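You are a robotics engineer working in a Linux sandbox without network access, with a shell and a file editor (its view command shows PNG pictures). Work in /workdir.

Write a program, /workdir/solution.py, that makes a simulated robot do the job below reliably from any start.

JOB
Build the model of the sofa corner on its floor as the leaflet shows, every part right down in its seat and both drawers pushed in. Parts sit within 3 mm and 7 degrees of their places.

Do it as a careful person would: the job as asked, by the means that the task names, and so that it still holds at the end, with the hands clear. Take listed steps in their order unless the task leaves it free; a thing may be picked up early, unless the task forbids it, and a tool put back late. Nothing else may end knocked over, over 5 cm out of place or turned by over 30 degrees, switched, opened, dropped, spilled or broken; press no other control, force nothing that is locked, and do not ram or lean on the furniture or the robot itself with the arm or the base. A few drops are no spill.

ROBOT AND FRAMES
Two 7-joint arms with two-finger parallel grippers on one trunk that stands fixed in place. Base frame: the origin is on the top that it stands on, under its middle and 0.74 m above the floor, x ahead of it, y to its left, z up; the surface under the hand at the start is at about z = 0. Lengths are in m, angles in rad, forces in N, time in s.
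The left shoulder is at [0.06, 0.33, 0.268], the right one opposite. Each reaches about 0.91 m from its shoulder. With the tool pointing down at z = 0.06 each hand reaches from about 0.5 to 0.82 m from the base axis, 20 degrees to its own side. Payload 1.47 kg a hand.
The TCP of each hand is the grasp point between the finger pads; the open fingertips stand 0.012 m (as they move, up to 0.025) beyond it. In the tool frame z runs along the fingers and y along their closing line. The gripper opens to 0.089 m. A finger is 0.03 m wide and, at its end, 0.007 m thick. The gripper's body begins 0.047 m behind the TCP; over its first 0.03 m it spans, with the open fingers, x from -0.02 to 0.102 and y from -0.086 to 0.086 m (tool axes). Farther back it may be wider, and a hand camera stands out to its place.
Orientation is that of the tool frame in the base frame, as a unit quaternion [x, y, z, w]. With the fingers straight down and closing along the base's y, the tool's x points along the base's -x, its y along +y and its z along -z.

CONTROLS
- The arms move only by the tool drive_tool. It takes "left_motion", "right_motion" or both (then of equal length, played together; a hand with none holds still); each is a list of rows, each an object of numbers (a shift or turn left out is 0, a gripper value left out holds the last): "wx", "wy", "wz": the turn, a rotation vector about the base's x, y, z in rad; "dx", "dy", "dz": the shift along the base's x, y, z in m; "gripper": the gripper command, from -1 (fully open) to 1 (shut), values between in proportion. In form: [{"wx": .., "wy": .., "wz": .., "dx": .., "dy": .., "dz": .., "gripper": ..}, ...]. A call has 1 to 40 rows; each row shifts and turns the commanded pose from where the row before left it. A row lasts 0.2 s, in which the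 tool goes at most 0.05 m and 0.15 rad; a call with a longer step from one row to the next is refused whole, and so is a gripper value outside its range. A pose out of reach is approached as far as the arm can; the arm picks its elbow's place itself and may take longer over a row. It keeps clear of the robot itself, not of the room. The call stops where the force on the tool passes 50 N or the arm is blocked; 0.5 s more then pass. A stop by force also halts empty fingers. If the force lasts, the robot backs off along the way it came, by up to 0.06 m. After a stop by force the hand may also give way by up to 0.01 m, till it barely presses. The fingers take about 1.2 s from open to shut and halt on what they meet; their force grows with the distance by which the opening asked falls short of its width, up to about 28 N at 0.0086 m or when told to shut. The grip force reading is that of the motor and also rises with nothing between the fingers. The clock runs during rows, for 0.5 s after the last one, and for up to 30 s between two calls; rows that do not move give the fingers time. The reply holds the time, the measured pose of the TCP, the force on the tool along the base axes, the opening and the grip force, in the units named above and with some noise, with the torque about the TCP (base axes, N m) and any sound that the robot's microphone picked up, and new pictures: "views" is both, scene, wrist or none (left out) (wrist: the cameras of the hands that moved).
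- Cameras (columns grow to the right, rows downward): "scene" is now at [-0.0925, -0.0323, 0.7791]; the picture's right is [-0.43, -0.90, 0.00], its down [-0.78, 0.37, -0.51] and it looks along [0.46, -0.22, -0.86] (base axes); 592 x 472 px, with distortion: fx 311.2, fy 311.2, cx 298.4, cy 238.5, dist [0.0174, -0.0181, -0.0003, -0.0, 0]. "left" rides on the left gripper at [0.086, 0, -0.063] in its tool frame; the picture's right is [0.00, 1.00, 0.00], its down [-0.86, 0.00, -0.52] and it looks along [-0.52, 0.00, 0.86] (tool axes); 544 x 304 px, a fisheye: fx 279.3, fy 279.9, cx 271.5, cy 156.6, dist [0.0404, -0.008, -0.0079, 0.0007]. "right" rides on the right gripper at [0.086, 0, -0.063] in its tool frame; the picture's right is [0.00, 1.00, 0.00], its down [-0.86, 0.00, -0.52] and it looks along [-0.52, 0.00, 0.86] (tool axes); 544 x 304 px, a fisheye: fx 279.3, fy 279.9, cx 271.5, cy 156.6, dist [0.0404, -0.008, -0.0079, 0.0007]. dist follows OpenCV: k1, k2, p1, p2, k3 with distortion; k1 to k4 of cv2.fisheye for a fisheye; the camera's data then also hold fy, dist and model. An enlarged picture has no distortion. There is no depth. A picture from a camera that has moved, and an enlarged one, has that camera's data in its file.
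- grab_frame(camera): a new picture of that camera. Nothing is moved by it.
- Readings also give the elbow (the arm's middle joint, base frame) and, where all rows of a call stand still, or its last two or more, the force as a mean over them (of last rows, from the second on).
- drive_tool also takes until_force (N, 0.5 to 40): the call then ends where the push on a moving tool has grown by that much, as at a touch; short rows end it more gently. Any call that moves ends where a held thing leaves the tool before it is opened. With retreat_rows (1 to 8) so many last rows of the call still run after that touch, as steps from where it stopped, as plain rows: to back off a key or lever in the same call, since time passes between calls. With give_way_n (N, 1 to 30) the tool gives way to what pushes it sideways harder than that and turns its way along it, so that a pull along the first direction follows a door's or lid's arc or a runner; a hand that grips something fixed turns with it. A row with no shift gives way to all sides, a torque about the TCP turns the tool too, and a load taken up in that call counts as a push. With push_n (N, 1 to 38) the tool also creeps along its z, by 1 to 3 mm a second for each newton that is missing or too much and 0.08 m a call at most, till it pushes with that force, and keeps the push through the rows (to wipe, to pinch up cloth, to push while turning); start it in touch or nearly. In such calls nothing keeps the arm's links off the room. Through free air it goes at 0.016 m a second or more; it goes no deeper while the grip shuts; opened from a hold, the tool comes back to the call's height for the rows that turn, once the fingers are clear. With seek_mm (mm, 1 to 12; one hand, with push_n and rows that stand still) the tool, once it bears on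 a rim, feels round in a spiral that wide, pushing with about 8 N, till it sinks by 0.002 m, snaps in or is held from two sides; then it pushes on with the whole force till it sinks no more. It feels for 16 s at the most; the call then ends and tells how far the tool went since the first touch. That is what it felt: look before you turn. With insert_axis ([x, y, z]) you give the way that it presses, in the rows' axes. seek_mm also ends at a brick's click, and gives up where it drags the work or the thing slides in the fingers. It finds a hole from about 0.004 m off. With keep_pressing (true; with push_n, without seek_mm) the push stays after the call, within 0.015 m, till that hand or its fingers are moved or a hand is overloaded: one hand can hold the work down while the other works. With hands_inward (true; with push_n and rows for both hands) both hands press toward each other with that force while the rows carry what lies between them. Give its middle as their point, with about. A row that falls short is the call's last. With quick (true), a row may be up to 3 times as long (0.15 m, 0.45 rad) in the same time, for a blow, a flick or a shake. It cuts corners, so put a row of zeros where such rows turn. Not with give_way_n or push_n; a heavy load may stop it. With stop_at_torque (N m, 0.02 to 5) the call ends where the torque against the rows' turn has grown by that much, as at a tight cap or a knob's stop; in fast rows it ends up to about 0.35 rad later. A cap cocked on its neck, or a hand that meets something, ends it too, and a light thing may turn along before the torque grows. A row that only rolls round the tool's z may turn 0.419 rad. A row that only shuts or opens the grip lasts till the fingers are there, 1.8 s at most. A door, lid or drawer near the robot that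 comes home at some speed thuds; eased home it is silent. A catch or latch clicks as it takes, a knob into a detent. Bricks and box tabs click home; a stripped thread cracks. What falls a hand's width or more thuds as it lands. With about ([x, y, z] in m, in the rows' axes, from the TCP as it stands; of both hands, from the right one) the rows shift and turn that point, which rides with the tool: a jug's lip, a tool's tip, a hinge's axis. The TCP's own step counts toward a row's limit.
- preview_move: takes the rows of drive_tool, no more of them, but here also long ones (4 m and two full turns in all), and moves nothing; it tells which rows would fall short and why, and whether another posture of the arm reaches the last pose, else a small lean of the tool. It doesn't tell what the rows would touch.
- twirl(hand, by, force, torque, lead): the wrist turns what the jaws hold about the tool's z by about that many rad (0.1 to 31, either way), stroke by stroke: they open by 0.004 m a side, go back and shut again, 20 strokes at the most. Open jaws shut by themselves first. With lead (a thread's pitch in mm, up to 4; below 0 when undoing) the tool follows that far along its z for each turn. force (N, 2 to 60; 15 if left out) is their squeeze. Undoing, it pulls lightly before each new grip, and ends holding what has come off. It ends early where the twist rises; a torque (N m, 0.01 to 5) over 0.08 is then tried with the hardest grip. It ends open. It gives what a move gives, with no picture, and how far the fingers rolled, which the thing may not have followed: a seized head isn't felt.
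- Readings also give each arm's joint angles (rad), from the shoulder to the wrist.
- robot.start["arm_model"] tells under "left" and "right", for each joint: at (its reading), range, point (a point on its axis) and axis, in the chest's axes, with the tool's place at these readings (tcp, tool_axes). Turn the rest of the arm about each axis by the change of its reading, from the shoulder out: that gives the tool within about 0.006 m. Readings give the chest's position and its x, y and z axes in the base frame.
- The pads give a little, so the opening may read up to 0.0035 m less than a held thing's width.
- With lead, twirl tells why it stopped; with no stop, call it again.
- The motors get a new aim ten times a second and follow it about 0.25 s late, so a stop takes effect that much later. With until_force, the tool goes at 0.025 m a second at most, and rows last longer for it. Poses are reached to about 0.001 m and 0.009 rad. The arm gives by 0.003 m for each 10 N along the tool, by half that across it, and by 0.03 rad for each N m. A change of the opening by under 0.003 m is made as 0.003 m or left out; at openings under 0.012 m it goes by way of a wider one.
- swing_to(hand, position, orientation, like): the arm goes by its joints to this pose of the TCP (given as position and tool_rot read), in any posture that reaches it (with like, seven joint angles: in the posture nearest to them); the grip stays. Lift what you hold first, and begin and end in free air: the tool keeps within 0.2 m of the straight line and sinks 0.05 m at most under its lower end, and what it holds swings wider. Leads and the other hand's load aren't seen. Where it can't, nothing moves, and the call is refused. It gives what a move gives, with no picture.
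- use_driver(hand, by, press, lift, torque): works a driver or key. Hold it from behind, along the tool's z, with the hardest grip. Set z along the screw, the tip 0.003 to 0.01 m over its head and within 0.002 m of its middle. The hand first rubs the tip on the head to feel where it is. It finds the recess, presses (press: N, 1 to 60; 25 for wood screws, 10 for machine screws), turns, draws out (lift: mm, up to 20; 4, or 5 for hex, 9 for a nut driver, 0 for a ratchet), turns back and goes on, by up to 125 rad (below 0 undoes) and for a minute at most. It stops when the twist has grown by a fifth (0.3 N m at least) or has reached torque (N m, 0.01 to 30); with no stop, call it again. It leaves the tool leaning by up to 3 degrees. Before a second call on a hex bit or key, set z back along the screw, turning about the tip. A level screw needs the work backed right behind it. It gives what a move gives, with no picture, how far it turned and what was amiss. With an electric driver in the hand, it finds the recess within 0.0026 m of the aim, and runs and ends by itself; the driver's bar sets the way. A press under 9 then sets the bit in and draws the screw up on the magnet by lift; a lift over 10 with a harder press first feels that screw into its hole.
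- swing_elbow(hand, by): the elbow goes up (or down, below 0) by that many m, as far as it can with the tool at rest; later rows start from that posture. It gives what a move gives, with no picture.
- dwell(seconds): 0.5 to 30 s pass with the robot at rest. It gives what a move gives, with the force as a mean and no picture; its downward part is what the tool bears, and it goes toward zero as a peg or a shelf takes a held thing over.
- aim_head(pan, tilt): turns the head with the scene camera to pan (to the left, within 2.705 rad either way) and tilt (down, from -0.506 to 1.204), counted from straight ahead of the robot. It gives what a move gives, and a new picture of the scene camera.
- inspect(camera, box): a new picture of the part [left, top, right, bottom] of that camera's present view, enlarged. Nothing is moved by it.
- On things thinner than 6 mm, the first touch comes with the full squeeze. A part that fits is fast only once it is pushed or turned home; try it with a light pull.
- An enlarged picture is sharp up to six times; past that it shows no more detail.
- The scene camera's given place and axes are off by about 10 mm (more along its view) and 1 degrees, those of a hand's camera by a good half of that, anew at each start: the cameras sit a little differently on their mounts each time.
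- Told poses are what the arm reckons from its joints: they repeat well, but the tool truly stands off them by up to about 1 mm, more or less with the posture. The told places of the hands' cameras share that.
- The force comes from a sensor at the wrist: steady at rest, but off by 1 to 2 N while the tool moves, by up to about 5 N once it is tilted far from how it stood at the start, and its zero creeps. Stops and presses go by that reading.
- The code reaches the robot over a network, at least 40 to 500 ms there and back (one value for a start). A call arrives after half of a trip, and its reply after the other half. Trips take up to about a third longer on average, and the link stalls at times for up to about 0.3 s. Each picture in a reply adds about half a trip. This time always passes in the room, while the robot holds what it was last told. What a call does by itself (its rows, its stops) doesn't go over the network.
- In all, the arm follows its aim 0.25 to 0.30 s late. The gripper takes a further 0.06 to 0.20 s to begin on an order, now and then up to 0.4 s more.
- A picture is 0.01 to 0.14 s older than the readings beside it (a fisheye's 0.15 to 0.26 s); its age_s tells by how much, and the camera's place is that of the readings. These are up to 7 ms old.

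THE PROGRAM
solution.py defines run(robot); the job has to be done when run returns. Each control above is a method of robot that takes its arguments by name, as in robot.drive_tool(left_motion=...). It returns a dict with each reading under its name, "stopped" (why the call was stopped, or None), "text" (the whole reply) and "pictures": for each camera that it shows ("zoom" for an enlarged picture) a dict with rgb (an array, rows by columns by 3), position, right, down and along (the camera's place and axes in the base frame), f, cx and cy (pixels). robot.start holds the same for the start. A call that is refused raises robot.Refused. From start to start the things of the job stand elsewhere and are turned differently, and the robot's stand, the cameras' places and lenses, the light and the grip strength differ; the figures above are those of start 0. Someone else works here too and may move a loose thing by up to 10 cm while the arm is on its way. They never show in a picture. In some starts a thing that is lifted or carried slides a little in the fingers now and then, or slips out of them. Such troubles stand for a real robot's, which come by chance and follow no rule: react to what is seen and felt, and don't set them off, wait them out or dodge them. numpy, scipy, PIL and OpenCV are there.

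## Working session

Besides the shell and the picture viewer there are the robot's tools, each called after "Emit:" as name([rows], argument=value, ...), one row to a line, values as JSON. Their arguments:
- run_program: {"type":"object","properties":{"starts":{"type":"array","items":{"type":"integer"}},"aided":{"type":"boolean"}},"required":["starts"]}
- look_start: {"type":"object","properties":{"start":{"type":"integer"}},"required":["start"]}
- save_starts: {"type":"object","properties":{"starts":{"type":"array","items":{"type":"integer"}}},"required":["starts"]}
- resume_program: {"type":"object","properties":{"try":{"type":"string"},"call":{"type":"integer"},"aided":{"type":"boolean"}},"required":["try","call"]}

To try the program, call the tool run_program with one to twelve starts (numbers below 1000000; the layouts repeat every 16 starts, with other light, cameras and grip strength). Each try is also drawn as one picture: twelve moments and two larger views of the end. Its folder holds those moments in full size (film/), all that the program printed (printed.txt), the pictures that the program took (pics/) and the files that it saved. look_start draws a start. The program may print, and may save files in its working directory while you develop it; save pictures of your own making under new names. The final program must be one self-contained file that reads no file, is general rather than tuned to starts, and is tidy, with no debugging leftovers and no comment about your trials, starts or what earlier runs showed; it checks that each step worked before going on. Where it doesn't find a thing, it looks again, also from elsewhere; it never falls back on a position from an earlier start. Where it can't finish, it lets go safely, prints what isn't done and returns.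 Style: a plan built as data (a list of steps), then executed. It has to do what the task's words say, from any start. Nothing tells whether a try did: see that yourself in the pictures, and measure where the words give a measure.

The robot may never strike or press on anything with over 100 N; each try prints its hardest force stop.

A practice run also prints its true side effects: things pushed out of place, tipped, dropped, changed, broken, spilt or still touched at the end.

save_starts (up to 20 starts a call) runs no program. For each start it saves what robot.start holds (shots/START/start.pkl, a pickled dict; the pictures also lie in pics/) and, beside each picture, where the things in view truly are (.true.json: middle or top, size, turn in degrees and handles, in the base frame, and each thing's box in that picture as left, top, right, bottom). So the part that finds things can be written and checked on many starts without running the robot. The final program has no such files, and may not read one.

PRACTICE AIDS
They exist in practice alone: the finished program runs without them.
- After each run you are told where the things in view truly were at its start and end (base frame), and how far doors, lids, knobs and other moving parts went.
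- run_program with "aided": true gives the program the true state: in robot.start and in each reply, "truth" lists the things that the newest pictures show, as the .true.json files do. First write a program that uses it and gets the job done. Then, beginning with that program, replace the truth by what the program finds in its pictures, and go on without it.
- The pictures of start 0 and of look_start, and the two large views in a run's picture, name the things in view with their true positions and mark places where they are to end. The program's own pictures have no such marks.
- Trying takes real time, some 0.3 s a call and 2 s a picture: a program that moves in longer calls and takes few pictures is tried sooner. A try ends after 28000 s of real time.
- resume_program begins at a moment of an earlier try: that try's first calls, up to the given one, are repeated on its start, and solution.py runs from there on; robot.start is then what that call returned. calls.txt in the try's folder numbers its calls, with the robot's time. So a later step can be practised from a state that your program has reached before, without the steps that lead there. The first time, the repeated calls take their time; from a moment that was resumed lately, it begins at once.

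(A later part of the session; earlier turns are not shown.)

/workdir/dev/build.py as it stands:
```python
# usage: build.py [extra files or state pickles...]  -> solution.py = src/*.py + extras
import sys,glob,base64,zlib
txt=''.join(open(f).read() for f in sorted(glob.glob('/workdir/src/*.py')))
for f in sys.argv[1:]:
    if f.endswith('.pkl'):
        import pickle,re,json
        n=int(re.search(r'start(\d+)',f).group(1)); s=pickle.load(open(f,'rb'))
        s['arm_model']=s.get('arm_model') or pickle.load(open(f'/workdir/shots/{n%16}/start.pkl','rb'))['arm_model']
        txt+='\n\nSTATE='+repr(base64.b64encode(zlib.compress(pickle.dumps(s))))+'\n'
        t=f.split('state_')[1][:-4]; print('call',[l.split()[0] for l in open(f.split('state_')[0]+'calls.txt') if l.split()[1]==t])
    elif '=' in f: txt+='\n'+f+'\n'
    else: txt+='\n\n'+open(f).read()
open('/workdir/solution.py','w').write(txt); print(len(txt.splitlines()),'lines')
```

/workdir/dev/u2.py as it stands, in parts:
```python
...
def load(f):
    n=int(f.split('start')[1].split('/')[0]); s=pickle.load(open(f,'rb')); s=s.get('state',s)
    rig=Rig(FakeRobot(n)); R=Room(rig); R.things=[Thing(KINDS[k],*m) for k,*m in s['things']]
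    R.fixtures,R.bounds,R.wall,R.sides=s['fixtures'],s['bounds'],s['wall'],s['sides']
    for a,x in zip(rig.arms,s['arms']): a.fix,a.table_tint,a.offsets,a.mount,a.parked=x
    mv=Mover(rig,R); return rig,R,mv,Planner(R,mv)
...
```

Emit:
run_program(starts=[93,94,95,96,97,98,99,100,101,102,103,104])

```text
start 93: the program ran to its end; ended at 1217 s after 800 calls; force stops 0; side effects: none; picture: runs/063_start93/film.png
truly, at the start (base frame, m): model sofa leg middle [0.169, 0.246, 0.02], turned -1.0 degrees; model sofa leg middle [0.128, -0.073, 0.02], turned -149.0 degrees; model sofa leg middle [0.495, 0.206, 0.02], turned -6.0 degrees; model sofa leg middle [0.125, 0.243, 0.02], turned 15.0 degrees; model sofa base middle [0.298, 0.151, 0.012], turned -87.0 degrees; model seat pad middle [0.384, 0.115, 0.007], turned -89.0 degrees; model armrest middle [0.032, 0.19, 0.016], turned -77.0 degrees; model seat pad middle [0.431, 0.406, 0.007], turned 78.0 degrees; model armrest middle [0.511, 0.097, 0.016], turned 77.0 degrees; model sofa back middle [0.447, 0.17, 0.025], turned -96.0 degrees; model table trestle middle [0.325, -0.379, 0.025], turned -68.0 degrees; model table trestle middle [0.215, -0.424, 0.025], turned -98.0 degrees; model table top middle [0.111, -0.168, 0.005], turned 177.0 degrees; model lamp stand middle [0.591, -0.51, 0.056], turned 115.0 degrees; model lampshade middle [0.531, -0.482, 0.014], turned -154.0 degrees; model sideboard middle [0.16, -0.562, 0.039], turned 94.0 degrees
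truly, at the end (base frame, m): model sofa leg middle [0.324, -0.054, 0.039], turned -45.0 degrees; model sofa leg middle [0.324, -0.186, 0.039], turned -151.0 degrees; model sofa base middle [0.341, -0.121, 0.064], turned -90.0 degrees; model seat pad middle [0.332, -0.088, 0.075], turned -90.0 degrees; model armrest middle [0.332, -0.196, 0.084], turned -90.0 degrees; model seat pad middle [0.333, -0.154, 0.075], turned 90.0 degrees; model armrest middle [0.333, -0.046, 0.084], turned 90.0 degrees; model sofa back middle [0.361, -0.121, 0.093], turned -90.0 degrees; model table trestle middle [0.247, -0.088, 0.045], turned 90.0 degrees; model table trestle middle [0.247, -0.152, 0.045], turned 90.0 degrees; model table top middle [0.247, -0.12, 0.067], turned -90.0 degrees; model lamp stand middle [0.363, 0.0, 0.076], turned -155.0 degrees; model lampshade middle [0.363, 0.0, 0.134], turned -94.0 degrees; model sideboard middle [0.367, -0.272, 0.059], turned -90.0 degrees; model drawer middle [0.359, -0.248, 0.076], turned -90.0 degrees; model drawer middle [0.358, -0.295, 0.076], turned -91.0 degrees
On the way with the leg: the left arm was stopped: stopped in row 25 (left hand): the held thing left the tool; the commanded pose is now the measured one.
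front right leg: the leg slipped out of the fingers.
On the way with the back: the left arm was stopped: stopped in row 8 (left hand): the held thing left the tool; the commanded pose is now the measured one.
sofa back: the back slipped out of the fingers.
The model is built.

start 94: the program ran to its end; ended at 1300 s after 785 calls; force stops 0; side effects: none; picture: runs/063_start94/film.png
truly, at the start (base frame, m): model sofa leg middle [0.478, -0.164, 0.02], turned -134.0 degrees; model sofa leg middle [0.24, 0.171, 0.02], turned -30.0 degrees; model sofa leg middle [0.016, -0.125, 0.02], turned -117.0 degrees; model sofa leg middle [0.117, 0.175, 0.02], turned -114.0 degrees; model sofa base middle [0.319, 0.091, 0.012], turned 95.0 degrees; model seat pad middle [0.164, 0.239, 0.007], turned -59.0 degrees; model armrest middle [0.386, 0.189, 0.016], turned 178.0 degrees; model seat pad middle [0.108, 0.075, 0.007], turned 175.0 degrees; model armrest middle [0.481, -0.099, 0.016], turned -157.0 degrees; model sofa back middle [0.465, 0.111, 0.025], turned 5.0 degrees; model table trestle middle [0.151, -0.412, 0.025], turned -103.0 degrees; model table trestle middle [0.31, -0.543, 0.025], turned -91.0 degrees; model table top middle [0.121, -0.626, 0.005], turned -47.0 degrees; model lamp stand middle [0.38, -0.482, 0.056], turned -46.0 degrees; model lampshade middle [0.288, -0.783, 0.014], turned -41.0 degrees; model sideboard middle [0.335, -0.593, 0.039], turned -6.0 degrees
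truly, at the end (base frame, m): model sofa leg middle [0.324, -0.286, 0.04], turned -164.0 degrees; model sofa leg middle [0.323, -0.153, 0.039], turned -75.0 degrees; model sofa leg middle [0.357, -0.154, 0.039], turned -147.0 degrees; model sofa base middle [0.341, -0.22, 0.064], turned -90.0 degrees; model seat pad middle [0.333, -0.252, 0.075], turned 90.0 degrees; model armrest middle [0.333, -0.295, 0.084], turned 91.0 degrees; model seat pad middle [0.333, -0.186, 0.075], turned 91.0 degrees; model armrest middle [0.334, -0.144, 0.084], turned -90.0 degrees; model sofa back middle [0.362, -0.22, 0.093], turned -90.0 degrees; model table trestle middle [0.245, -0.252, 0.046], turned 90.0 degrees; model table trestle middle [0.246, -0.188, 0.045], turned -90.0 degrees; model table top middle [0.295, -0.261, 0.047], turned 84.0 degrees; model lamp stand middle [0.38, -0.482, 0.056], turned -46.0 degrees; model lampshade middle [0.288, -0.783, 0.014], turned -41.0 degrees; model sideboard middle [0.335, -0.593, 0.039], turned -6.0 degrees; model drawer middle [0.553, -0.513, 0.01], turned 14.0 degrees
right armrest: the armrest is not clearly seen in its seat.
On the way with the table top: the right arm was stopped: stopped in row 25 (right hand): the held thing left the tool; the commanded pose is now the measured one.
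table top: the table top slipped out of the fingers.
Stopped: no table top is to be seen.
Not done: table top, lamp stand, lampshade, sideboard, vase, left drawer, right drawer, window.

start 95: the program ran to its end; ended at 1087 s after 634 calls; force stops 0; side effects: none; picture: runs/063_start95/film.png
truly, at the start (base frame, m): model sofa leg middle [0.096, -0.07, 0.02], turned -23.0 degrees; model sofa leg middle [0.073, 0.064, 0.02], turned 39.0 degrees; model sofa leg middle [0.111, 0.014, 0.02], turned 48.0 degrees; model sofa leg middle [0.143, -0.091, 0.02], turned -84.0 degrees; model sofa base middle [0.07, 0.16, 0.012], turned 166.0 degrees; model seat pad middle [0.217, 0.293, 0.007], turned 132.0 degrees; model armrest middle [0.376, 0.25, 0.016], turned -141.0 degrees; model seat pad middle [0.312, 0.115, 0.007], turned 49.0 degrees; model armrest middle [0.342, 0.348, 0.016], turned -40.0 degrees; model sofa back middle [0.538, 0.201, 0.025], turned 7.0 degrees; model table trestle middle [0.306, -0.387, 0.025], turned -76.0 degrees; model table trestle middle [0.195, -0.445, 0.025], turned -78.0 degrees; model table top middle [0.124, -0.196, 0.005], turned -117.0 degrees; model lamp stand middle [0.545, -0.616, 0.056], turned 179.0 degrees; model lampshade middle [0.395, -0.622, 0.014], turned -44.0 degrees; model sideboard middle [0.476, -0.266, 0.039], turned -101.0 degrees
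truly, at the end (base frame, m): model sofa leg middle [0.358, -0.186, 0.039], turned 98.0 degrees; model sofa leg middle [0.324, -0.054, 0.039], turned -12.0 degrees; model sofa leg middle [0.324, -0.186, 0.039], turned 18.0 degrees; model sofa leg middle [0.358, -0.054, 0.039], turned -114.0 degrees; model sofa base middle [0.341, -0.12, 0.064], turned -90.0 degrees; model seat pad middle [0.333, -0.153, 0.075], turned 90.0 degrees; model armrest middle [0.333, -0.045, 0.084], turned -90.0 degrees; model seat pad middle [0.333, -0.088, 0.075], turned 90.0 degrees; model armrest middle [0.333, -0.196, 0.084], turned -90.0 degrees; model sofa back middle [0.362, -0.12, 0.093], turned -90.0 degrees; model table trestle middle [0.246, -0.087, 0.045], turned -90.0 degrees; model table trestle middle [0.247, -0.152, 0.045], turned 90.0 degrees; model table top middle [0.246, -0.12, 0.067], turned -90.0 degrees; model lamp stand middle [0.363, 0.0, 0.076], turned -106.0 degrees; model lampshade middle [0.363, 0.001, 0.134], turned 46.0 degrees; model sideboard middle [0.366, -0.272, 0.059], turned -90.0 degrees
The model is built.

start 96: the program ran to its end; ended at 1056 s after 687 calls; force stops 0; side effects: none; picture: runs/063_start96/film.png
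truly, at the start (base frame, m): model sofa leg middle [0.103, -0.178, 0.02], turned -41.0 degrees; model sofa leg middle [0.363, -0.011, 0.02], turned -155.0 degrees; model sofa leg middle [0.365, 0.296, 0.02], turned -65.0 degrees; model sofa leg middle [0.581, 0.06, 0.02], turned -95.0 degrees; model sofa base middle [0.294, 0.036, 0.012], turned -88.0 degrees; model seat pad middle [0.435, 0.094, 0.007], turned -94.0 degrees; model armrest middle [0.161, 0.176, 0.016], turned -69.0 degrees; model seat pad middle [0.44, 0.01, 0.007], turned -35.0 degrees; model armrest middle [0.265, 0.18, 0.016], turned -81.0 degrees; model sofa back middle [0.452, -0.23, 0.025], turned -90.0 degrees; model table trestle middle [0.134, -0.47, 0.025], turned -86.0 degrees; model table trestle middle [0.209, -0.496, 0.025], turned -58.0 degrees; model table top middle [0.13, -0.715, 0.005], turned -74.0 degrees; model lamp stand middle [0.374, -0.65, 0.056], turned 41.0 degrees; model lampshade middle [0.143, -0.549, 0.014], turned 105.0 degrees; model sideboard middle [0.328, -0.55, 0.039], turned 128.0 degrees
truly, at the end (base frame, m): model sofa leg middle [0.358, -0.153, 0.039], turned -22.0 degrees; model sofa leg middle [0.358, -0.286, 0.039], turned -177.0 degrees; model sofa leg middle [0.324, -0.285, 0.039], turned -71.0 degrees; model sofa leg middle [0.323, -0.154, 0.039], turned -154.0 degrees; model sofa base middle [0.341, -0.219, 0.064], turned -90.0 degrees; model seat pad middle [0.333, -0.251, 0.075], turned -90.0 degrees; model armrest middle [0.334, -0.145, 0.084], turned -90.0 degrees; model seat pad middle [0.333, -0.186, 0.075], turned -90.0 degrees; model armrest middle [0.334, -0.295, 0.084], turned -91.0 degrees; model sofa back middle [0.362, -0.219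, 0.093], turned -90.0 degrees; model table trestle middle [0.246, -0.252, 0.045], turned 90.0 degrees; model table trestle middle [0.247, -0.188, 0.045], turned 90.0 degrees; model table top middle [0.246, -0.219, 0.067], turned 90.0 degrees; model lamp stand middle [0.362, -0.099, 0.076], turned 130.0 degrees; model lampshade middle [0.362, -0.099, 0.134], turned -150.0 degrees; model sideboard middle [0.366, -0.372, 0.059], turned -90.0 degrees
The model is built.

start 97: the program ran to its end; ended at 1230 s after 694 calls; force stops 0; side effects: none; picture: runs/063_start97/film.png
truly, at the start (base frame, m): model sofa leg middle [0.365, 0.152, 0.02], turned 170.0 degrees; model sofa leg middle [0.13, -0.056, 0.02], turned -151.0 degrees; model sofa leg middle [0.468, -0.131, 0.02], turned 126.0 degrees; model sofa leg middle [0.136, -0.169, 0.02], turned 99.0 degrees; model sofa base middle [0.295, 0.036, 0.012], turned -87.0 degrees; model seat pad middle [0.093, 0.2, 0.007], turned 69.0 degrees; model armrest middle [0.106, 0.047, 0.016], turned -70.0 degrees; model seat pad middle [0.375, 0.001, 0.007], turned -104.0 degrees; model armrest middle [0.165, 0.129, 0.016], turned -11.0 degrees; model sofa back middle [0.328, 0.291, 0.025], turned -14.0 degrees; model table trestle middle [0.149, -0.384, 0.025], turned -95.0 degrees; model table trestle middle [0.173, -0.517, 0.025], turned -103.0 degrees; model table top middle [0.301, -0.503, 0.005], turned 94.0 degrees; model sideboard middle [0.387, -0.513, 0.039], turned -97.0 degrees; model drawer middle [0.31, -0.637, 0.01], turned -143.0 degrees; model drawer middle [0.393, -0.672, 0.01], turned -175.0 degrees
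truly, at the end (base frame, m): model sofa leg middle [0.324, -0.154, 0.039], turned 140.0 degrees; model sofa leg middle [0.358, -0.287, 0.039], turned -136.0 degrees; model sofa leg middle [0.324, -0.287, 0.039], turned 81.0 degrees; model sofa leg middle [0.358, -0.155, 0.039], turned 111.0 degrees; model sofa base middle [0.341, -0.22, 0.064], turned -90.0 degrees; model seat pad middle [0.333, -0.254, 0.075], turned -90.0 degrees; model armrest middle [0.334, -0.145, 0.084], turned 90.0 degrees; model seat pad middle [0.333, -0.188, 0.075], turned -90.0 degrees; model armrest middle [0.333, -0.296, 0.084], turned -90.0 degrees; model sofa back middle [0.363, -0.22, 0.093], turned -90.0 degrees; model table trestle middle [0.246, -0.252, 0.045], turned -90.0 degrees; model table trestle middle [0.246, -0.188, 0.045], turned 90.0 degrees; model table top middle [0.246, -0.22, 0.067], turned 90.0 degrees; model lamp stand middle [0.362, -0.101, 0.076], turned 22.0 degrees; model lampshade middle [0.363, -0.101, 0.134], turned 28.0 degrees; model sideboard middle [0.366, -0.372, 0.059], turned -89.0 degrees
sofa base: the base could not be reached without a touch.
right trestle: the trestle may have toppled.
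The model is built.

start 98: the program ran to its end; ended at 1779 s after 913 calls; force stops 0; side effects: none; picture: runs/063_start98/film.png
truly, at the start (base frame, m): model sofa leg middle [0.078, 0.147, 0.02], turned 157.0 degrees; model sofa leg middle [0.338, 0.259, 0.02], turned 160.0 degrees; model sofa leg middle [0.388, 0.183, 0.02], turned 52.0 degrees; model sofa leg middle [0.326, 0.184, 0.02], turned -147.0 degrees; model sofa base middle [0.3, 0.032, 0.012], turned -88.0 degrees; model seat pad middle [0.382, -0.023, 0.007], turned -175.0 degrees; model armrest middle [0.153, -0.075, 0.016], turned -153.0 degrees; model seat pad middle [0.549, 0.0, 0.007], turned 9.0 degrees; model armrest middle [0.397, 0.045, 0.016], turned -106.0 degrees; model sofa back middle [0.552, 0.144, 0.025], turned -161.0 degrees; model table trestle middle [0.116, -0.428, 0.025], turned -94.0 degrees; model table trestle middle [0.215, -0.559, 0.025], turned -123.0 degrees; model table top middle [0.109, -0.51, 0.005], turned -135.0 degrees; model lamp stand middle [0.59, -0.668, 0.056], turned 77.0 degrees; model lampshade middle [0.162, -0.623, 0.014], turned -169.0 degrees; model sideboard middle [0.344, -0.514, 0.039], turned -28.0 degrees
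truly, at the end (base frame, m): model sofa leg middle [0.358, -0.154, 0.039], turned 54.0 degrees; model sofa leg middle [0.324, -0.154, 0.039], turned 131.0 degrees; model sofa leg middle [0.358, -0.286, 0.039], turned 3.0 degrees; model sofa leg middle [0.324, -0.286, 0.039], turned -179.0 degrees; model sofa base middle [0.341, -0.22, 0.064], turned -90.0 degrees; model seat pad middle [0.333, -0.186, 0.075], turned -90.0 degrees; model armrest middle [0.333, -0.145, 0.084], turned -90.0 degrees; model seat pad middle [0.333, -0.252, 0.075], turned -90.0 degrees; model armrest middle [0.334, -0.295, 0.084], turned -90.0 degrees; model sofa back middle [0.363, -0.22, 0.093], turned -90.0 degrees; model table trestle middle [0.246, -0.252, 0.045], turned 90.0 degrees; model table trestle middle [0.246, -0.188, 0.045], turned -90.0 degrees; model table top middle [0.246, -0.219, 0.067], turned 90.0 degrees; model lamp stand middle [0.362, -0.1, 0.076], turned 152.0 degrees; model lampshade middle [0.362, -0.099, 0.134], turned -74.0 degrees; model sideboard middle [0.366, -0.372, 0.059], turned -90.0 degrees
right seat pad: the pad doesn't go into its seat.
right seat pad: the pad may have toppled.
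On the way with the back: the left arm was stopped: stopped in row 5 (left hand): the held thing left the tool; the commanded pose is now the measured one.
sofa back: the back slipped out of the fingers.
right armrest: the armrest has been moved.
left trestle: the trestle is not clearly seen in its seat.
The model is built.

start 99: the program ran to its end; ended at 1514 s after 842 calls; force stops 0; side effects: none; picture: runs/063_start99/film.png
truly, at the start (base frame, m): model sofa leg middle [0.446, 0.23, 0.02], turned 29.0 degrees; model sofa leg middle [0.079, 0.167, 0.02], turned 50.0 degrees; model sofa leg middle [0.121, 0.23, 0.02], turned -71.0 degrees; model sofa leg middle [0.449, 0.315, 0.02], turned 83.0 degrees; model sofa base middle [0.294, 0.256, 0.012], turned -96.0 degrees; model seat pad middle [0.388, 0.433, 0.007], turned -112.0 degrees; model armrest middle [0.56, 0.263, 0.016], turned 63.0 degrees; model seat pad middle [0.382, 0.192, 0.007], turned 87.0 degrees; model armrest middle [0.548, 0.323, 0.016], turned -32.0 degrees; model sofa back middle [0.478, 0.116, 0.025], turned 94.0 degrees; model table trestle middle [0.16, -0.243, 0.025], turned -129.0 degrees; model table trestle middle [0.287, -0.282, 0.025], turned -109.0 degrees; model table top middle [0.069, -0.143, 0.005], turned -85.0 degrees; model lamp stand middle [0.281, -0.48, 0.056], turned -138.0 degrees; model lampshade middle [0.196, -0.323, 0.014], turned -139.0 degrees; model sideboard middle [0.586, -0.373, 0.039], turned -85.0 degrees
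truly, at the end (base frame, m): model sofa leg middle [0.323, 0.046, 0.039], turned 29.0 degrees; model sofa leg middle [0.324, -0.086, 0.039], turned 37.0 degrees; model sofa base middle [0.341, -0.021, 0.064], turned -90.0 degrees; model seat pad middle [0.332, 0.012, 0.075], turned -90.0 degrees; model armrest middle [0.332, 0.054, 0.084], turned 90.0 degrees; model seat pad middle [0.332, -0.054, 0.075], turned 91.0 degrees; model armrest middle [0.333, -0.096, 0.084], turned -90.0 degrees; model sofa back middle [0.362, -0.021, 0.093], turned -90.0 degrees; model table trestle middle [0.246, -0.052, 0.045], turned 90.0 degrees; model table trestle middle [0.246, 0.012, 0.045], turned -90.0 degrees; model table top middle [0.247, -0.02, 0.067], turned -90.0 degrees; model lamp stand middle [0.362, 0.101, 0.076], turned -49.0 degrees; model lampshade middle [0.362, 0.1, 0.134], turned -170.0 degrees; model sideboard middle [0.542, -0.344, 0.028], turned -61.0 degrees; model drawer middle [0.351, -0.44, 0.01], turned -70.0 degrees; model drawer middle [0.48, -0.541, 0.01], turned 41.0 degrees
left trestle: the trestle is not clearly seen in its seat.
On the way with the sideboard: the right arm was stopped: stopped in row 7 (right hand): the held thing left the tool; the commanded pose is now the measured one.
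sideboard: the sideboard slipped out of the fingers.
Stopped: no sideboard is to be seen.
Not done: sideboard, vase, left drawer, right drawer, window.

start 100: the program ran to its end; ended at 1308 s after 695 calls; force stops 0; side effects: none; picture: runs/063_start100/film.png
truly, at the start (base frame, m): model sofa leg middle [0.425, 0.297, 0.02], turned 161.0 degrees; model sofa leg middle [0.332, 0.465, 0.02], turned -76.0 degrees; model sofa leg middle [0.435, 0.361, 0.02], turned -34.0 degrees; model sofa leg middle [0.161, 0.322, 0.02], turned -122.0 degrees; model sofa base middle [0.318, 0.351, 0.012], turned -103.0 degrees; model seat pad middle [0.206, 0.516, 0.007], turned 77.0 degrees; model armrest middle [0.29, 0.507, 0.016], turned 122.0 degrees; model seat pad middle [0.133, 0.204, 0.007], turned -151.0 degrees; model armrest middle [0.473, 0.117, 0.016], turned 160.0 degrees; model sofa back middle [0.508, 0.452, 0.025], turned 88.0 degrees; model table trestle middle [0.153, -0.095, 0.025], turned -75.0 degrees; model table trestle middle [0.208, -0.25, 0.025], turned -94.0 degrees; model table top middle [0.069, -0.144, 0.005], turned 99.0 degrees; model lamp stand middle [0.234, -0.205, 0.056], turned -166.0 degrees; model lampshade middle [0.361, -0.447, 0.014], turned -4.0 degrees; model sideboard middle [0.477, -0.032, 0.039], turned 89.0 degrees
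truly, at the end (base frame, m): model sofa leg middle [0.324, 0.014, 0.039], turned 147.0 degrees; model sofa leg middle [0.324, 0.146, 0.039], turned -136.0 degrees; model sofa leg middle [0.357, 0.146, 0.039], turned -72.0 degrees; model sofa leg middle [0.358, 0.014, 0.039], turned 177.0 degrees; model sofa base middle [0.341, 0.079, 0.064], turned -90.0 degrees; model seat pad middle [0.333, 0.112, 0.075], turned 90.0 degrees; model armrest middle [0.333, 0.155, 0.084], turned 90.0 degrees; model seat pad middle [0.332, 0.046, 0.075], turned 90.0 degrees; model armrest middle [0.332, 0.004, 0.084], turned 90.0 degrees; model sofa back middle [0.362, 0.08, 0.093], turned -90.0 degrees; model table trestle middle [0.246, 0.112, 0.045], turned -90.0 degrees; model table trestle middle [0.246, 0.048, 0.045], turned -90.0 degrees; model table top middle [0.247, 0.079, 0.067], turned 90.0 degrees; model lamp stand middle [0.362, 0.2, 0.076], turned -122.0 degrees; model lampshade middle [0.362, 0.2, 0.134], turned 71.0 degrees; model sideboard middle [0.367, -0.073, 0.059], turned -90.0 degrees
sofa base: the base has been moved.
right seat pad: the right hand can't reach the pad that way.
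right seat pad: the right hand can't reach the pad that way.
The model is built.

start 101: the program ran to its end; ended at 1032 s after 605 calls; force stops 0; side effects: none; picture: runs/063_start101/film.png
truly, at the start (base frame, m): model sofa leg middle [0.227, 0.218, 0.02], turned -65.0 degrees; model sofa leg middle [0.112, -0.18, 0.02], turned 147.0 degrees; model sofa leg middle [0.046, -0.182, 0.02], turned -52.0 degrees; model sofa base middle [0.413, 0.233, 0.012], turned 156.0 degrees; model seat pad middle [0.426, -0.187, 0.007], turned 154.0 degrees; model armrest middle [0.122, 0.11, 0.016], turned 60.0 degrees; model seat pad middle [0.248, 0.021, 0.007], turned -133.0 degrees; model armrest middle [0.299, -0.061, 0.016], turned -56.0 degrees; model sofa back middle [0.376, 0.062, 0.025], turned -104.0 degrees; model table trestle middle [0.177, -0.526, 0.025], turned -68.0 degrees; model table trestle middle [0.177, -0.609, 0.025], turned -79.0 degrees; model table top middle [0.032, -0.531, 0.005], turned -64.0 degrees; model lamp stand middle [0.147, -0.687, 0.056], turned 134.0 degrees; model lampshade middle [0.421, -0.486, 0.014], turned -96.0 degrees; model sideboard middle [0.27, -0.552, 0.039], turned -176.0 degrees; model drawer middle [0.271, -0.687, 0.01], turned 113.0 degrees
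truly, at the end (base frame, m): model sofa leg middle [0.307, -0.336, 0.04], turned -116.0 degrees; model sofa leg middle [0.273, -0.204, 0.04], turned 177.0 degrees; model sofa leg middle [0.307, -0.204, 0.04], turned 0.0 degrees; model sofa leg middle [0.051, 0.01, 0.006], turned -92.0 degrees; model sofa base middle [0.413, 0.233, 0.012], turned 156.0 degrees; model seat pad middle [0.426, -0.187, 0.007], turned 154.0 degrees; model armrest middle [0.122, 0.11, 0.016], turned 60.0 degrees; model seat pad middle [0.248, 0.021, 0.007], turned -133.0 degrees; model armrest middle [0.299, -0.061, 0.016], turned -56.0 degrees; model sofa back middle [0.376, 0.062, 0.025], turned -104.0 degrees; model table trestle middle [0.177, -0.526, 0.025], turned -68.0 degrees; model table trestle middle [0.177, -0.609, 0.025], turned -79.0 degrees; model table top middle [0.032, -0.531, 0.005], turned -64.0 degrees; model lamp stand middle [0.147, -0.687, 0.056], turned 134.0 degrees; model lampshade middle [0.421, -0.486, 0.014], turned -96.0 degrees; model sideboard middle [0.27, -0.552, 0.039], turned -176.0 degrees
front right leg: the leg can't be taken as it was seen.
front right leg: the leg is not where it was seen.
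Stopped: no leg is to be seen.
Not done: front right leg, sofa base, left seat pad, right seat pad, sofa back, left armrest, right armrest, left trestle, right trestle, table top, lamp stand, lampshade, sideboard, vase, left drawer, right drawer, window.

start 102: the program ran to its end; ended at 1139 s after 641 calls; force stops 0; side effects: none; picture: runs/063_start102/film.png
truly, at the start (base frame, m): model sofa leg middle [0.27, 0.158, 0.02], turned 45.0 degrees; model sofa leg middle [0.145, -0.235, 0.02], turned -125.0 degrees; model sofa leg middle [0.138, 0.037, 0.02], turned -139.0 degrees; model sofa leg middle [0.355, 0.197, 0.02], turned 74.0 degrees; model sofa base middle [0.31, 0.043, 0.012], turned -85.0 degrees; model seat pad middle [0.561, 0.126, 0.007], turned -34.0 degrees; model armrest middle [0.233, 0.24, 0.016], turned 50.0 degrees; model seat pad middle [0.505, 0.038, 0.007], turned -162.0 degrees; model armrest middle [0.321, 0.209, 0.016], turned -2.0 degrees; model sofa back middle [0.408, 0.074, 0.025], turned -104.0 degrees; model table trestle middle [0.13, -0.41, 0.025], turned -76.0 degrees; model table trestle middle [0.225, -0.524, 0.025], turned -85.0 degrees; model table top middle [0.355, -0.512, 0.005], turned -113.0 degrees; model lamp stand middle [0.115, -0.524, 0.056], turned -11.0 degrees; model lampshade middle [0.159, -0.694, 0.014], turned 142.0 degrees; model sideboard middle [0.271, -0.658, 0.039], turned -80.0 degrees
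truly, at the end (base frame, m): model sofa leg middle [0.324, -0.286, 0.039], turned -15.0 degrees; model sofa leg middle [0.357, -0.286, 0.039], turned -110.0 degrees; model sofa leg middle [0.323, -0.154, 0.039], turned -109.0 degrees; model sofa leg middle [0.358, -0.154, 0.039], turned 89.0 degrees; model sofa base middle [0.341, -0.22, 0.064], turned -90.0 degrees; model seat pad middle [0.333, -0.187, 0.075], turned -90.0 degrees; model armrest middle [0.332, -0.145, 0.084], turned -89.0 degrees; model seat pad middle [0.333, -0.253, 0.075], turned 90.0 degrees; model armrest middle [0.334, -0.295, 0.084], turned -90.0 degrees; model sofa back middle [0.362, -0.22, 0.093], turned -90.0 degrees; model table trestle middle [0.247, -0.252, 0.045], turned 90.0 degrees; model table trestle middle [0.247, -0.188, 0.045], turned -90.0 degrees; model table top middle [0.247, -0.219, 0.067], turned -90.0 degrees; model lamp stand middle [0.362, -0.1, 0.076], turned 94.0 degrees; model lampshade middle [0.363, -0.1, 0.134], turned -113.0 degrees; model sideboard middle [0.367, -0.372, 0.059], turned -90.0 degrees
The model is built.

start 103: the program ran to its end; ended at 1237 s after 631 calls; force stops 0; side effects: none; picture: runs/063_start103/film.png
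truly, at the start (base frame, m): model sofa leg middle [0.132, 0.116, 0.02], turned -154.0 degrees; model sofa leg middle [0.066, 0.191, 0.02], turned -37.0 degrees; model sofa leg middle [0.361, 0.408, 0.02], turned 96.0 degrees; model sofa leg middle [0.291, 0.448, 0.02], turned -87.0 degrees; model sofa base middle [0.312, 0.247, 0.012], turned -105.0 degrees; model seat pad middle [0.472, 0.45, 0.007], turned -102.0 degrees; model armrest middle [0.23, 0.389, 0.016], turned 135.0 degrees; model seat pad middle [0.464, 0.115, 0.007], turned 88.0 degrees; model armrest middle [0.361, 0.475, 0.016], turned 30.0 degrees; model sofa back middle [0.541, 0.295, 0.025], turned -142.0 degrees; model table trestle middle [0.128, -0.142, 0.025], turned -92.0 degrees; model table trestle middle [0.185, -0.335, 0.025], turned -69.0 degrees; model table top middle [0.307, -0.302, 0.005], turned -83.0 degrees; model lamp stand middle [0.1, -0.427, 0.056], turned -54.0 degrees; model lampshade middle [0.254, -0.481, 0.014], turned -132.0 degrees; model sideboard middle [0.394, -0.325, 0.039], turned -100.0 degrees
truly, at the end (base frame, m): model sofa leg middle [0.358, -0.086, 0.039], turned 146.0 degrees; model sofa leg middle [0.323, -0.086, 0.039], turned 65.0 degrees; model sofa leg middle [0.324, 0.046, 0.039], turned -162.0 degrees; model sofa base middle [0.34, -0.021, 0.064], turned -90.0 degrees; model seat pad middle [0.332, -0.054, 0.075], turned 90.0 degrees; model armrest middle [0.332, -0.096, 0.084], turned 90.0 degrees; model seat pad middle [0.333, 0.012, 0.075], turned 90.0 degrees; model armrest middle [0.332, 0.055, 0.084], turned -90.0 degrees; model sofa back middle [0.362, -0.021, 0.093], turned -90.0 degrees; model table trestle middle [0.246, 0.012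, 0.045], turned -89.0 degrees; model table trestle middle [0.246, -0.052, 0.045], turned 90.0 degrees; model table top middle [0.246, -0.019, 0.067], turned -90.0 degrees; model lamp stand middle [0.363, 0.1, 0.076], turned 141.0 degrees; model lampshade middle [0.363, 0.1, 0.134], turned -44.0 degrees; model sideboard middle [0.367, -0.172, 0.059], turned -90.0 degrees; model drawer middle [0.358, -0.196, 0.076], turned -91.0 degrees
The model is built.

start 104: the program ran to its end; ended at 1353 s after 664 calls; force stops 0; side effects: none; picture: runs/063_start104/film.png
truly, at the start (base frame, m): model sofa leg middle [0.17, 0.207, 0.02], turned 166.0 degrees; model sofa leg middle [0.496, -0.056, 0.02], turned 74.0 degrees; model sofa leg middle [0.165, -0.001, 0.02], turned 58.0 degrees; model sofa leg middle [0.336, -0.034, 0.02], turned 161.0 degrees; model sofa base middle [0.32, 0.089, 0.012], turned 66.0 degrees; model seat pad middle [0.459, 0.136, 0.007], turned 94.0 degrees; model armrest middle [0.159, 0.116, 0.016], turned -22.0 degrees; model seat pad middle [0.477, -0.152, 0.007], turned 1.0 degrees; model armrest middle [0.456, 0.219, 0.016], turned 19.0 degrees; model sofa back middle [0.567, 0.027, 0.025], turned -74.0 degrees; model table trestle middle [0.235, -0.47, 0.025], turned -77.0 degrees; model table trestle middle [0.159, -0.467, 0.025], turned -54.0 degrees; model table top middle [0.38, -0.538, 0.005], turned -90.0 degrees; model lamp stand middle [0.292, -0.567, 0.056], turned -53.0 degrees; model lampshade middle [0.214, -0.618, 0.014], turned 13.0 degrees; model sideboard middle [0.114, -0.592, 0.039], turned -100.0 degrees
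truly, at the end (base frame, m): model sofa leg middle [0.357, -0.154, 0.039], turned 121.0 degrees; model sofa leg middle [0.324, -0.154, 0.039], turned 74.0 degrees; model sofa leg middle [0.358, -0.286, 0.039], turned -2.0 degrees; model sofa leg middle [0.324, -0.286, 0.039], turned 131.0 degrees; model sofa base middle [0.34, -0.22, 0.064], turned -90.0 degrees; model seat pad middle [0.332, -0.188, 0.075], turned 90.0 degrees; model armrest middle [0.332, -0.145, 0.084], turned -90.0 degrees; model seat pad middle [0.333, -0.253, 0.075], turned -90.0 degrees; model armrest middle [0.333, -0.295, 0.084], turned 90.0 degrees; model sofa back middle [0.362, -0.22, 0.093], turned -90.0 degrees; model table trestle middle [0.246, -0.188, 0.045], turned -90.0 degrees; model table trestle middle [0.246, -0.251, 0.045], turned 90.0 degrees; model table top middle [0.245, -0.22, 0.067], turned -90.0 degrees; model lamp stand middle [0.362, -0.1, 0.076], turned 29.0 degrees; model lampshade middle [0.362, -0.1, 0.134], turned 118.0 degrees; model sideboard middle [0.367, -0.372, 0.059], turned -90.0 degrees
The model is built.
```

```bash
cd /workdir; for s in 94 99 101; do echo $s; ls runs/063_start$s/pics/*.png | wc -l; ls runs/063_start$s/pics/*.png | sort -t/ -k4 -n | tail -130 | sed 's/.*\///; s/.png//' | tr '\n' ' '; echo; done; grep -n "left the tool" -B3 -A3 runs/063_start94/calls.txt | cut -c1-200 | head -30; tail -5 runs/063_start94/calls.txt | cut -c1-300
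```

```text
94
219
365_zoom 371_zoom 377_zoom 378_zoom 384_zoom 387_zoom 390_zoom 396_zoom 404_zoom 410_zoom 416_zoom 424_zoom 430_zoom 436_zoom 444_zoom 451_zoom 457_zoom 464_zoom 465_zoom 470_zoom 473_zoom 479_zoom 486_zoom 487_zoom 492_zoom 495_zoom 499_zoom 507_zoom 513_zoom 514_zoom 519_zoom 529_zoom 535_zoom 541_zoom 546_scene 547_zoom 548_zoom 549_zoom 550_zoom 551_scene 552_zoom 553_zoom 554_zoom 555_zoom 559_zoom 563_zoom 567_zoom 571_zoom 576_zoom 580_zoom 584_zoom 588_zoom 592_zoom 597_zoom 601_zoom 605_zoom 607_scene 608_zoom 609_zoom 610_zoom 611_zoom 612_scene 613_zoom 614_zoom 615_zoom 616_zoom 620_zoom 624_zoom 628_zoom 632_zoom 636_zoom 641_zoom 645_zoom 649_zoom 653_zoom 657_zoom 662_zoom 666_zoom 670_zoom 676_zoom 682_zoom 688_zoom 695_zoom 702_zoom 709_zoom 713_scene 714_zoom 715_zoom 716_zoom 717_zoom 718_scene 719_zoom 720_zoom 721_zoom 722_zoom 726_zoom 730_zoom 734_zoom 738_zoom 743_zoom 747_zoom 751_zoom 755_zoom 759_zoom 763_zoom 767_zoom 771_zoom 774_scene 775_zoom 776_zoom 777_zoom 778_zoom 779_scene 780_zoom 781_zoom 782_zoom 783_zoom 787_zoom 791_zoom 795_zoom 799_zoom 803_zoom 808_zoom 812_zoom 816_zoom 820_zoom 824_zoom 828_zoom 832_zoom 836_zoom 
99
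237
459_zoom 465_zoom 472_zoom 478_zoom 484_zoom 490_zoom 497_zoom 498_zoom 503_zoom 506_zoom 512_zoom 518_zoom 519_zoom 525_zoom 528_zoom 534_zoom 541_zoom 542_zoom 547_zoom 551_zoom 557_zoom 563_zoom 564_zoom 569_zoom 572_zoom 579_zoom 585_zoom 586_zoom 591_zoom 599_zoom 605_zoom 612_zoom 616_scene 617_zoom 618_zoom 619_zoom 620_zoom 621_scene 622_zoom 623_zoom 624_zoom 625_zoom 629_zoom 633_zoom 637_zoom 641_zoom 645_zoom 649_zoom 654_zoom 658_zoom 662_zoom 667_zoom 671_zoom 675_zoom 679_zoom 683_zoom 686_scene 687_zoom 688_zoom 689_zoom 690_zoom 691_scene 692_zoom 693_zoom 694_zoom 695_zoom 699_zoom 703_zoom 707_zoom 711_zoom 715_zoom 719_zoom 723_zoom 728_zoom 732_zoom 736_zoom 740_zoom 745_zoom 749_zoom 753_zoom 757_zoom 759_scene 760_zoom 761_zoom 762_zoom 763_zoom 764_scene 765_zoom 766_zoom 767_zoom 768_zoom 772_zoom 776_zoom 780_zoom 784_zoom 788_zoom 792_zoom 797_zoom 801_zoom 805_zoom 809_zoom 813_zoom 817_zoom 822_zoom 826_zoom 828_scene 829_zoom 830_zoom 831_zoom 832_zoom 833_scene 834_zoom 835_zoom 836_zoom 837_zoom 841_zoom 845_zoom 849_zoom 853_zoom 857_zoom 861_zoom 865_zoom 870_zoom 874_zoom 878_zoom 882_zoom 886_zoom 891_zoom 895_zoom 899_zoom 
101
183
201_zoom 202_zoom 207_zoom 210_zoom 217_zoom 239_zoom 245_zoom 252_zoom 259_zoom 265_zoom 271_zoom 290_zoom 296_zoom 303_zoom 307_scene 308_zoom 309_zoom 310_zoom 311_zoom 312_scene 313_zoom 314_zoom 315_zoom 316_zoom 320_zoom 324_zoom 328_zoom 332_zoom 337_zoom 342_zoom 346_zoom 350_zoom 354_zoom 358_zoom 362_zoom 366_zoom 372_zoom 378_zoom 384_zoom 392_zoom 396_scene 397_zoom 398_zoom 399_zoom 400_zoom 401_scene 402_zoom 403_zoom 404_zoom 405_zoom 409_zoom 413_zoom 417_zoom 421_zoom 426_zoom 430_zoom 434_zoom 439_zoom 443_zoom 447_zoom 451_zoom 455_zoom 458_scene 459_zoom 460_zoom 461_zoom 462_zoom 463_scene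 464_zoom 465_zoom 466_zoom 467_zoom 471_zoom 475_zoom 479_zoom 483_zoom 487_zoom 492_zoom 496_zoom 500_zoom 505_zoom 509_zoom 513_zoom 517_zoom 521_zoom 524_scene 525_zoom 526_zoom 527_zoom 528_zoom 529_scene 530_zoom 531_zoom 532_zoom 533_zoom 537_zoom 541_zoom 545_zoom 549_zoom 554_zoom 558_zoom 562_zoom 566_zoom 570_zoom 574_zoom 579_zoom 583_zoom 585_scene 586_zoom 587_zoom 588_zoom 589_zoom 590_scene 591_zoom 592_zoom 593_zoom 594_zoom 598_zoom 602_zoom 606_zoom 610_zoom 614_zoom 619_zoom 623_zoom 627_zoom 631_zoom 635_zoom 639_zoom 643_zoom 648_zoom 
781 1263.5 s swing_to
782 1263.7 s preview_move
783 1265.0 s drive_tool
784 1265.1 s inspect
785 1299.7 s swing_to
```

View /workdir/runs/063_start101/film.png

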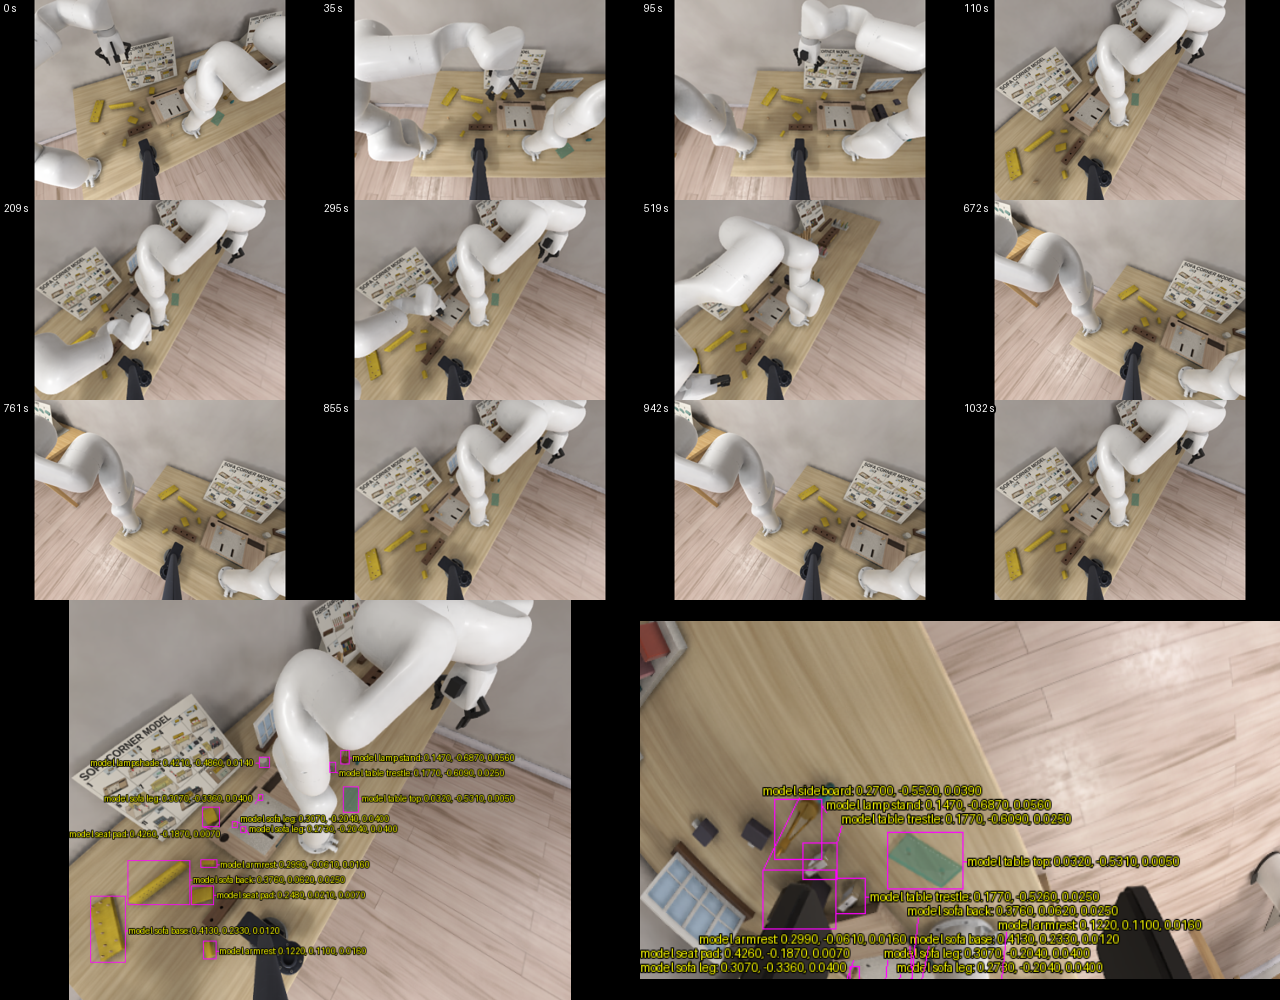

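```bash
cd /workdir; python dev/build.py dev/x7.py; python - <<'E'
import json,glob
for f in glob.glob('/workdir/shots/5/pics/*.true.json')+glob.glob('/workdir/shots/5/*.true.json'):
    d=json.load(open(f)); L=d if isinstance(d,list) else d.get('things',d)
    print(f,[ (t.get('middle')) for t in L if 'leg' in str(t.get('name',''))][:5])
E
grep -h "found leg" runs/0[56]*_start85/log.txt | head -5; grep -n "TRUNK" src/*.py | head; grep -n "^TRUNK" -A6 src/*.py
```

```text
2833 lines
/workdir/shots/5/pics/000_scene.true.json [None, None, None]
/workdir/shots/5/pics/000_right.true.json [None, None, None]
/workdir/shots/5/pics/000_left.true.json [None, None, None]
found leg rack [170.11  -5.5    8.  ] [0. 0. 1.] 90.15 ([0.64, 0.59, 0.38, 0.62, 0.42], 0.86)
found leg [  45.29 -182.19   19.5 ] [0. 0. 1.] -0.00 ([0.65, 0.61, 0.58, 0.61, 0.68], 0.92)
found leg [81.38 26.62 19.5 ] [0. 0. 1.] 0.00 ([0.58, 0.63, 0.55, 0.56, 0.57], 0.87)
found leg [ 111.14 -180.84   19.5 ] [0. 0. 1.] 0.00 ([0.46, 0.6, 0.6, 0.64, 0.53], 0.84)
found leg [227.16 217.91  19.5 ] [0. 0. 1.] 0.00 ([0.5, 0.59, 0.55, 0.67, 0.6], 0.83)
src/e_robot.py:10:TRUNK = [capsule((0, 0, -0.05), (0, 0, 0.08), 0.052), block((-120, 66), (-26, 26), (40, 130), 5),
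src/g_moves.py:45:        self.things, self.bounds, self.fixtures = [], [], [TABLE, *TRUNK]
src/g_moves.py:112:        return [*TRUNK, *parked, arm.chain.column]
src/h_survey.py:82:        blocks = list(TRUNK)
src/i_grasp.py:412:        costs += 60 * (0.06 - hand_room(tools, [OPEN / 2], [*TRUNK, *(arm.chain.column for arm in self.mover.rig.arms)], 0.06))
src/e_robot.py:10:TRUNK = [capsule((0, 0, -0.05), (0, 0, 0.08), 0.052), block((-120, 66), (-26, 26), (40, 130), 5),
src/e_robot.py-11-         capsule((0, 0, 0.1), (-0.135, 0, 0.6), 0.04)]
src/e_robot.py-12-
src/e_robot.py-13-
src/e_robot.py-14-class Trouble(Exception):
src/e_robot.py-15-    """Something went otherwise than planned. blame lists the stances, as (arm, tool frame), at which it did."""
src/e_robot.py-16-
```

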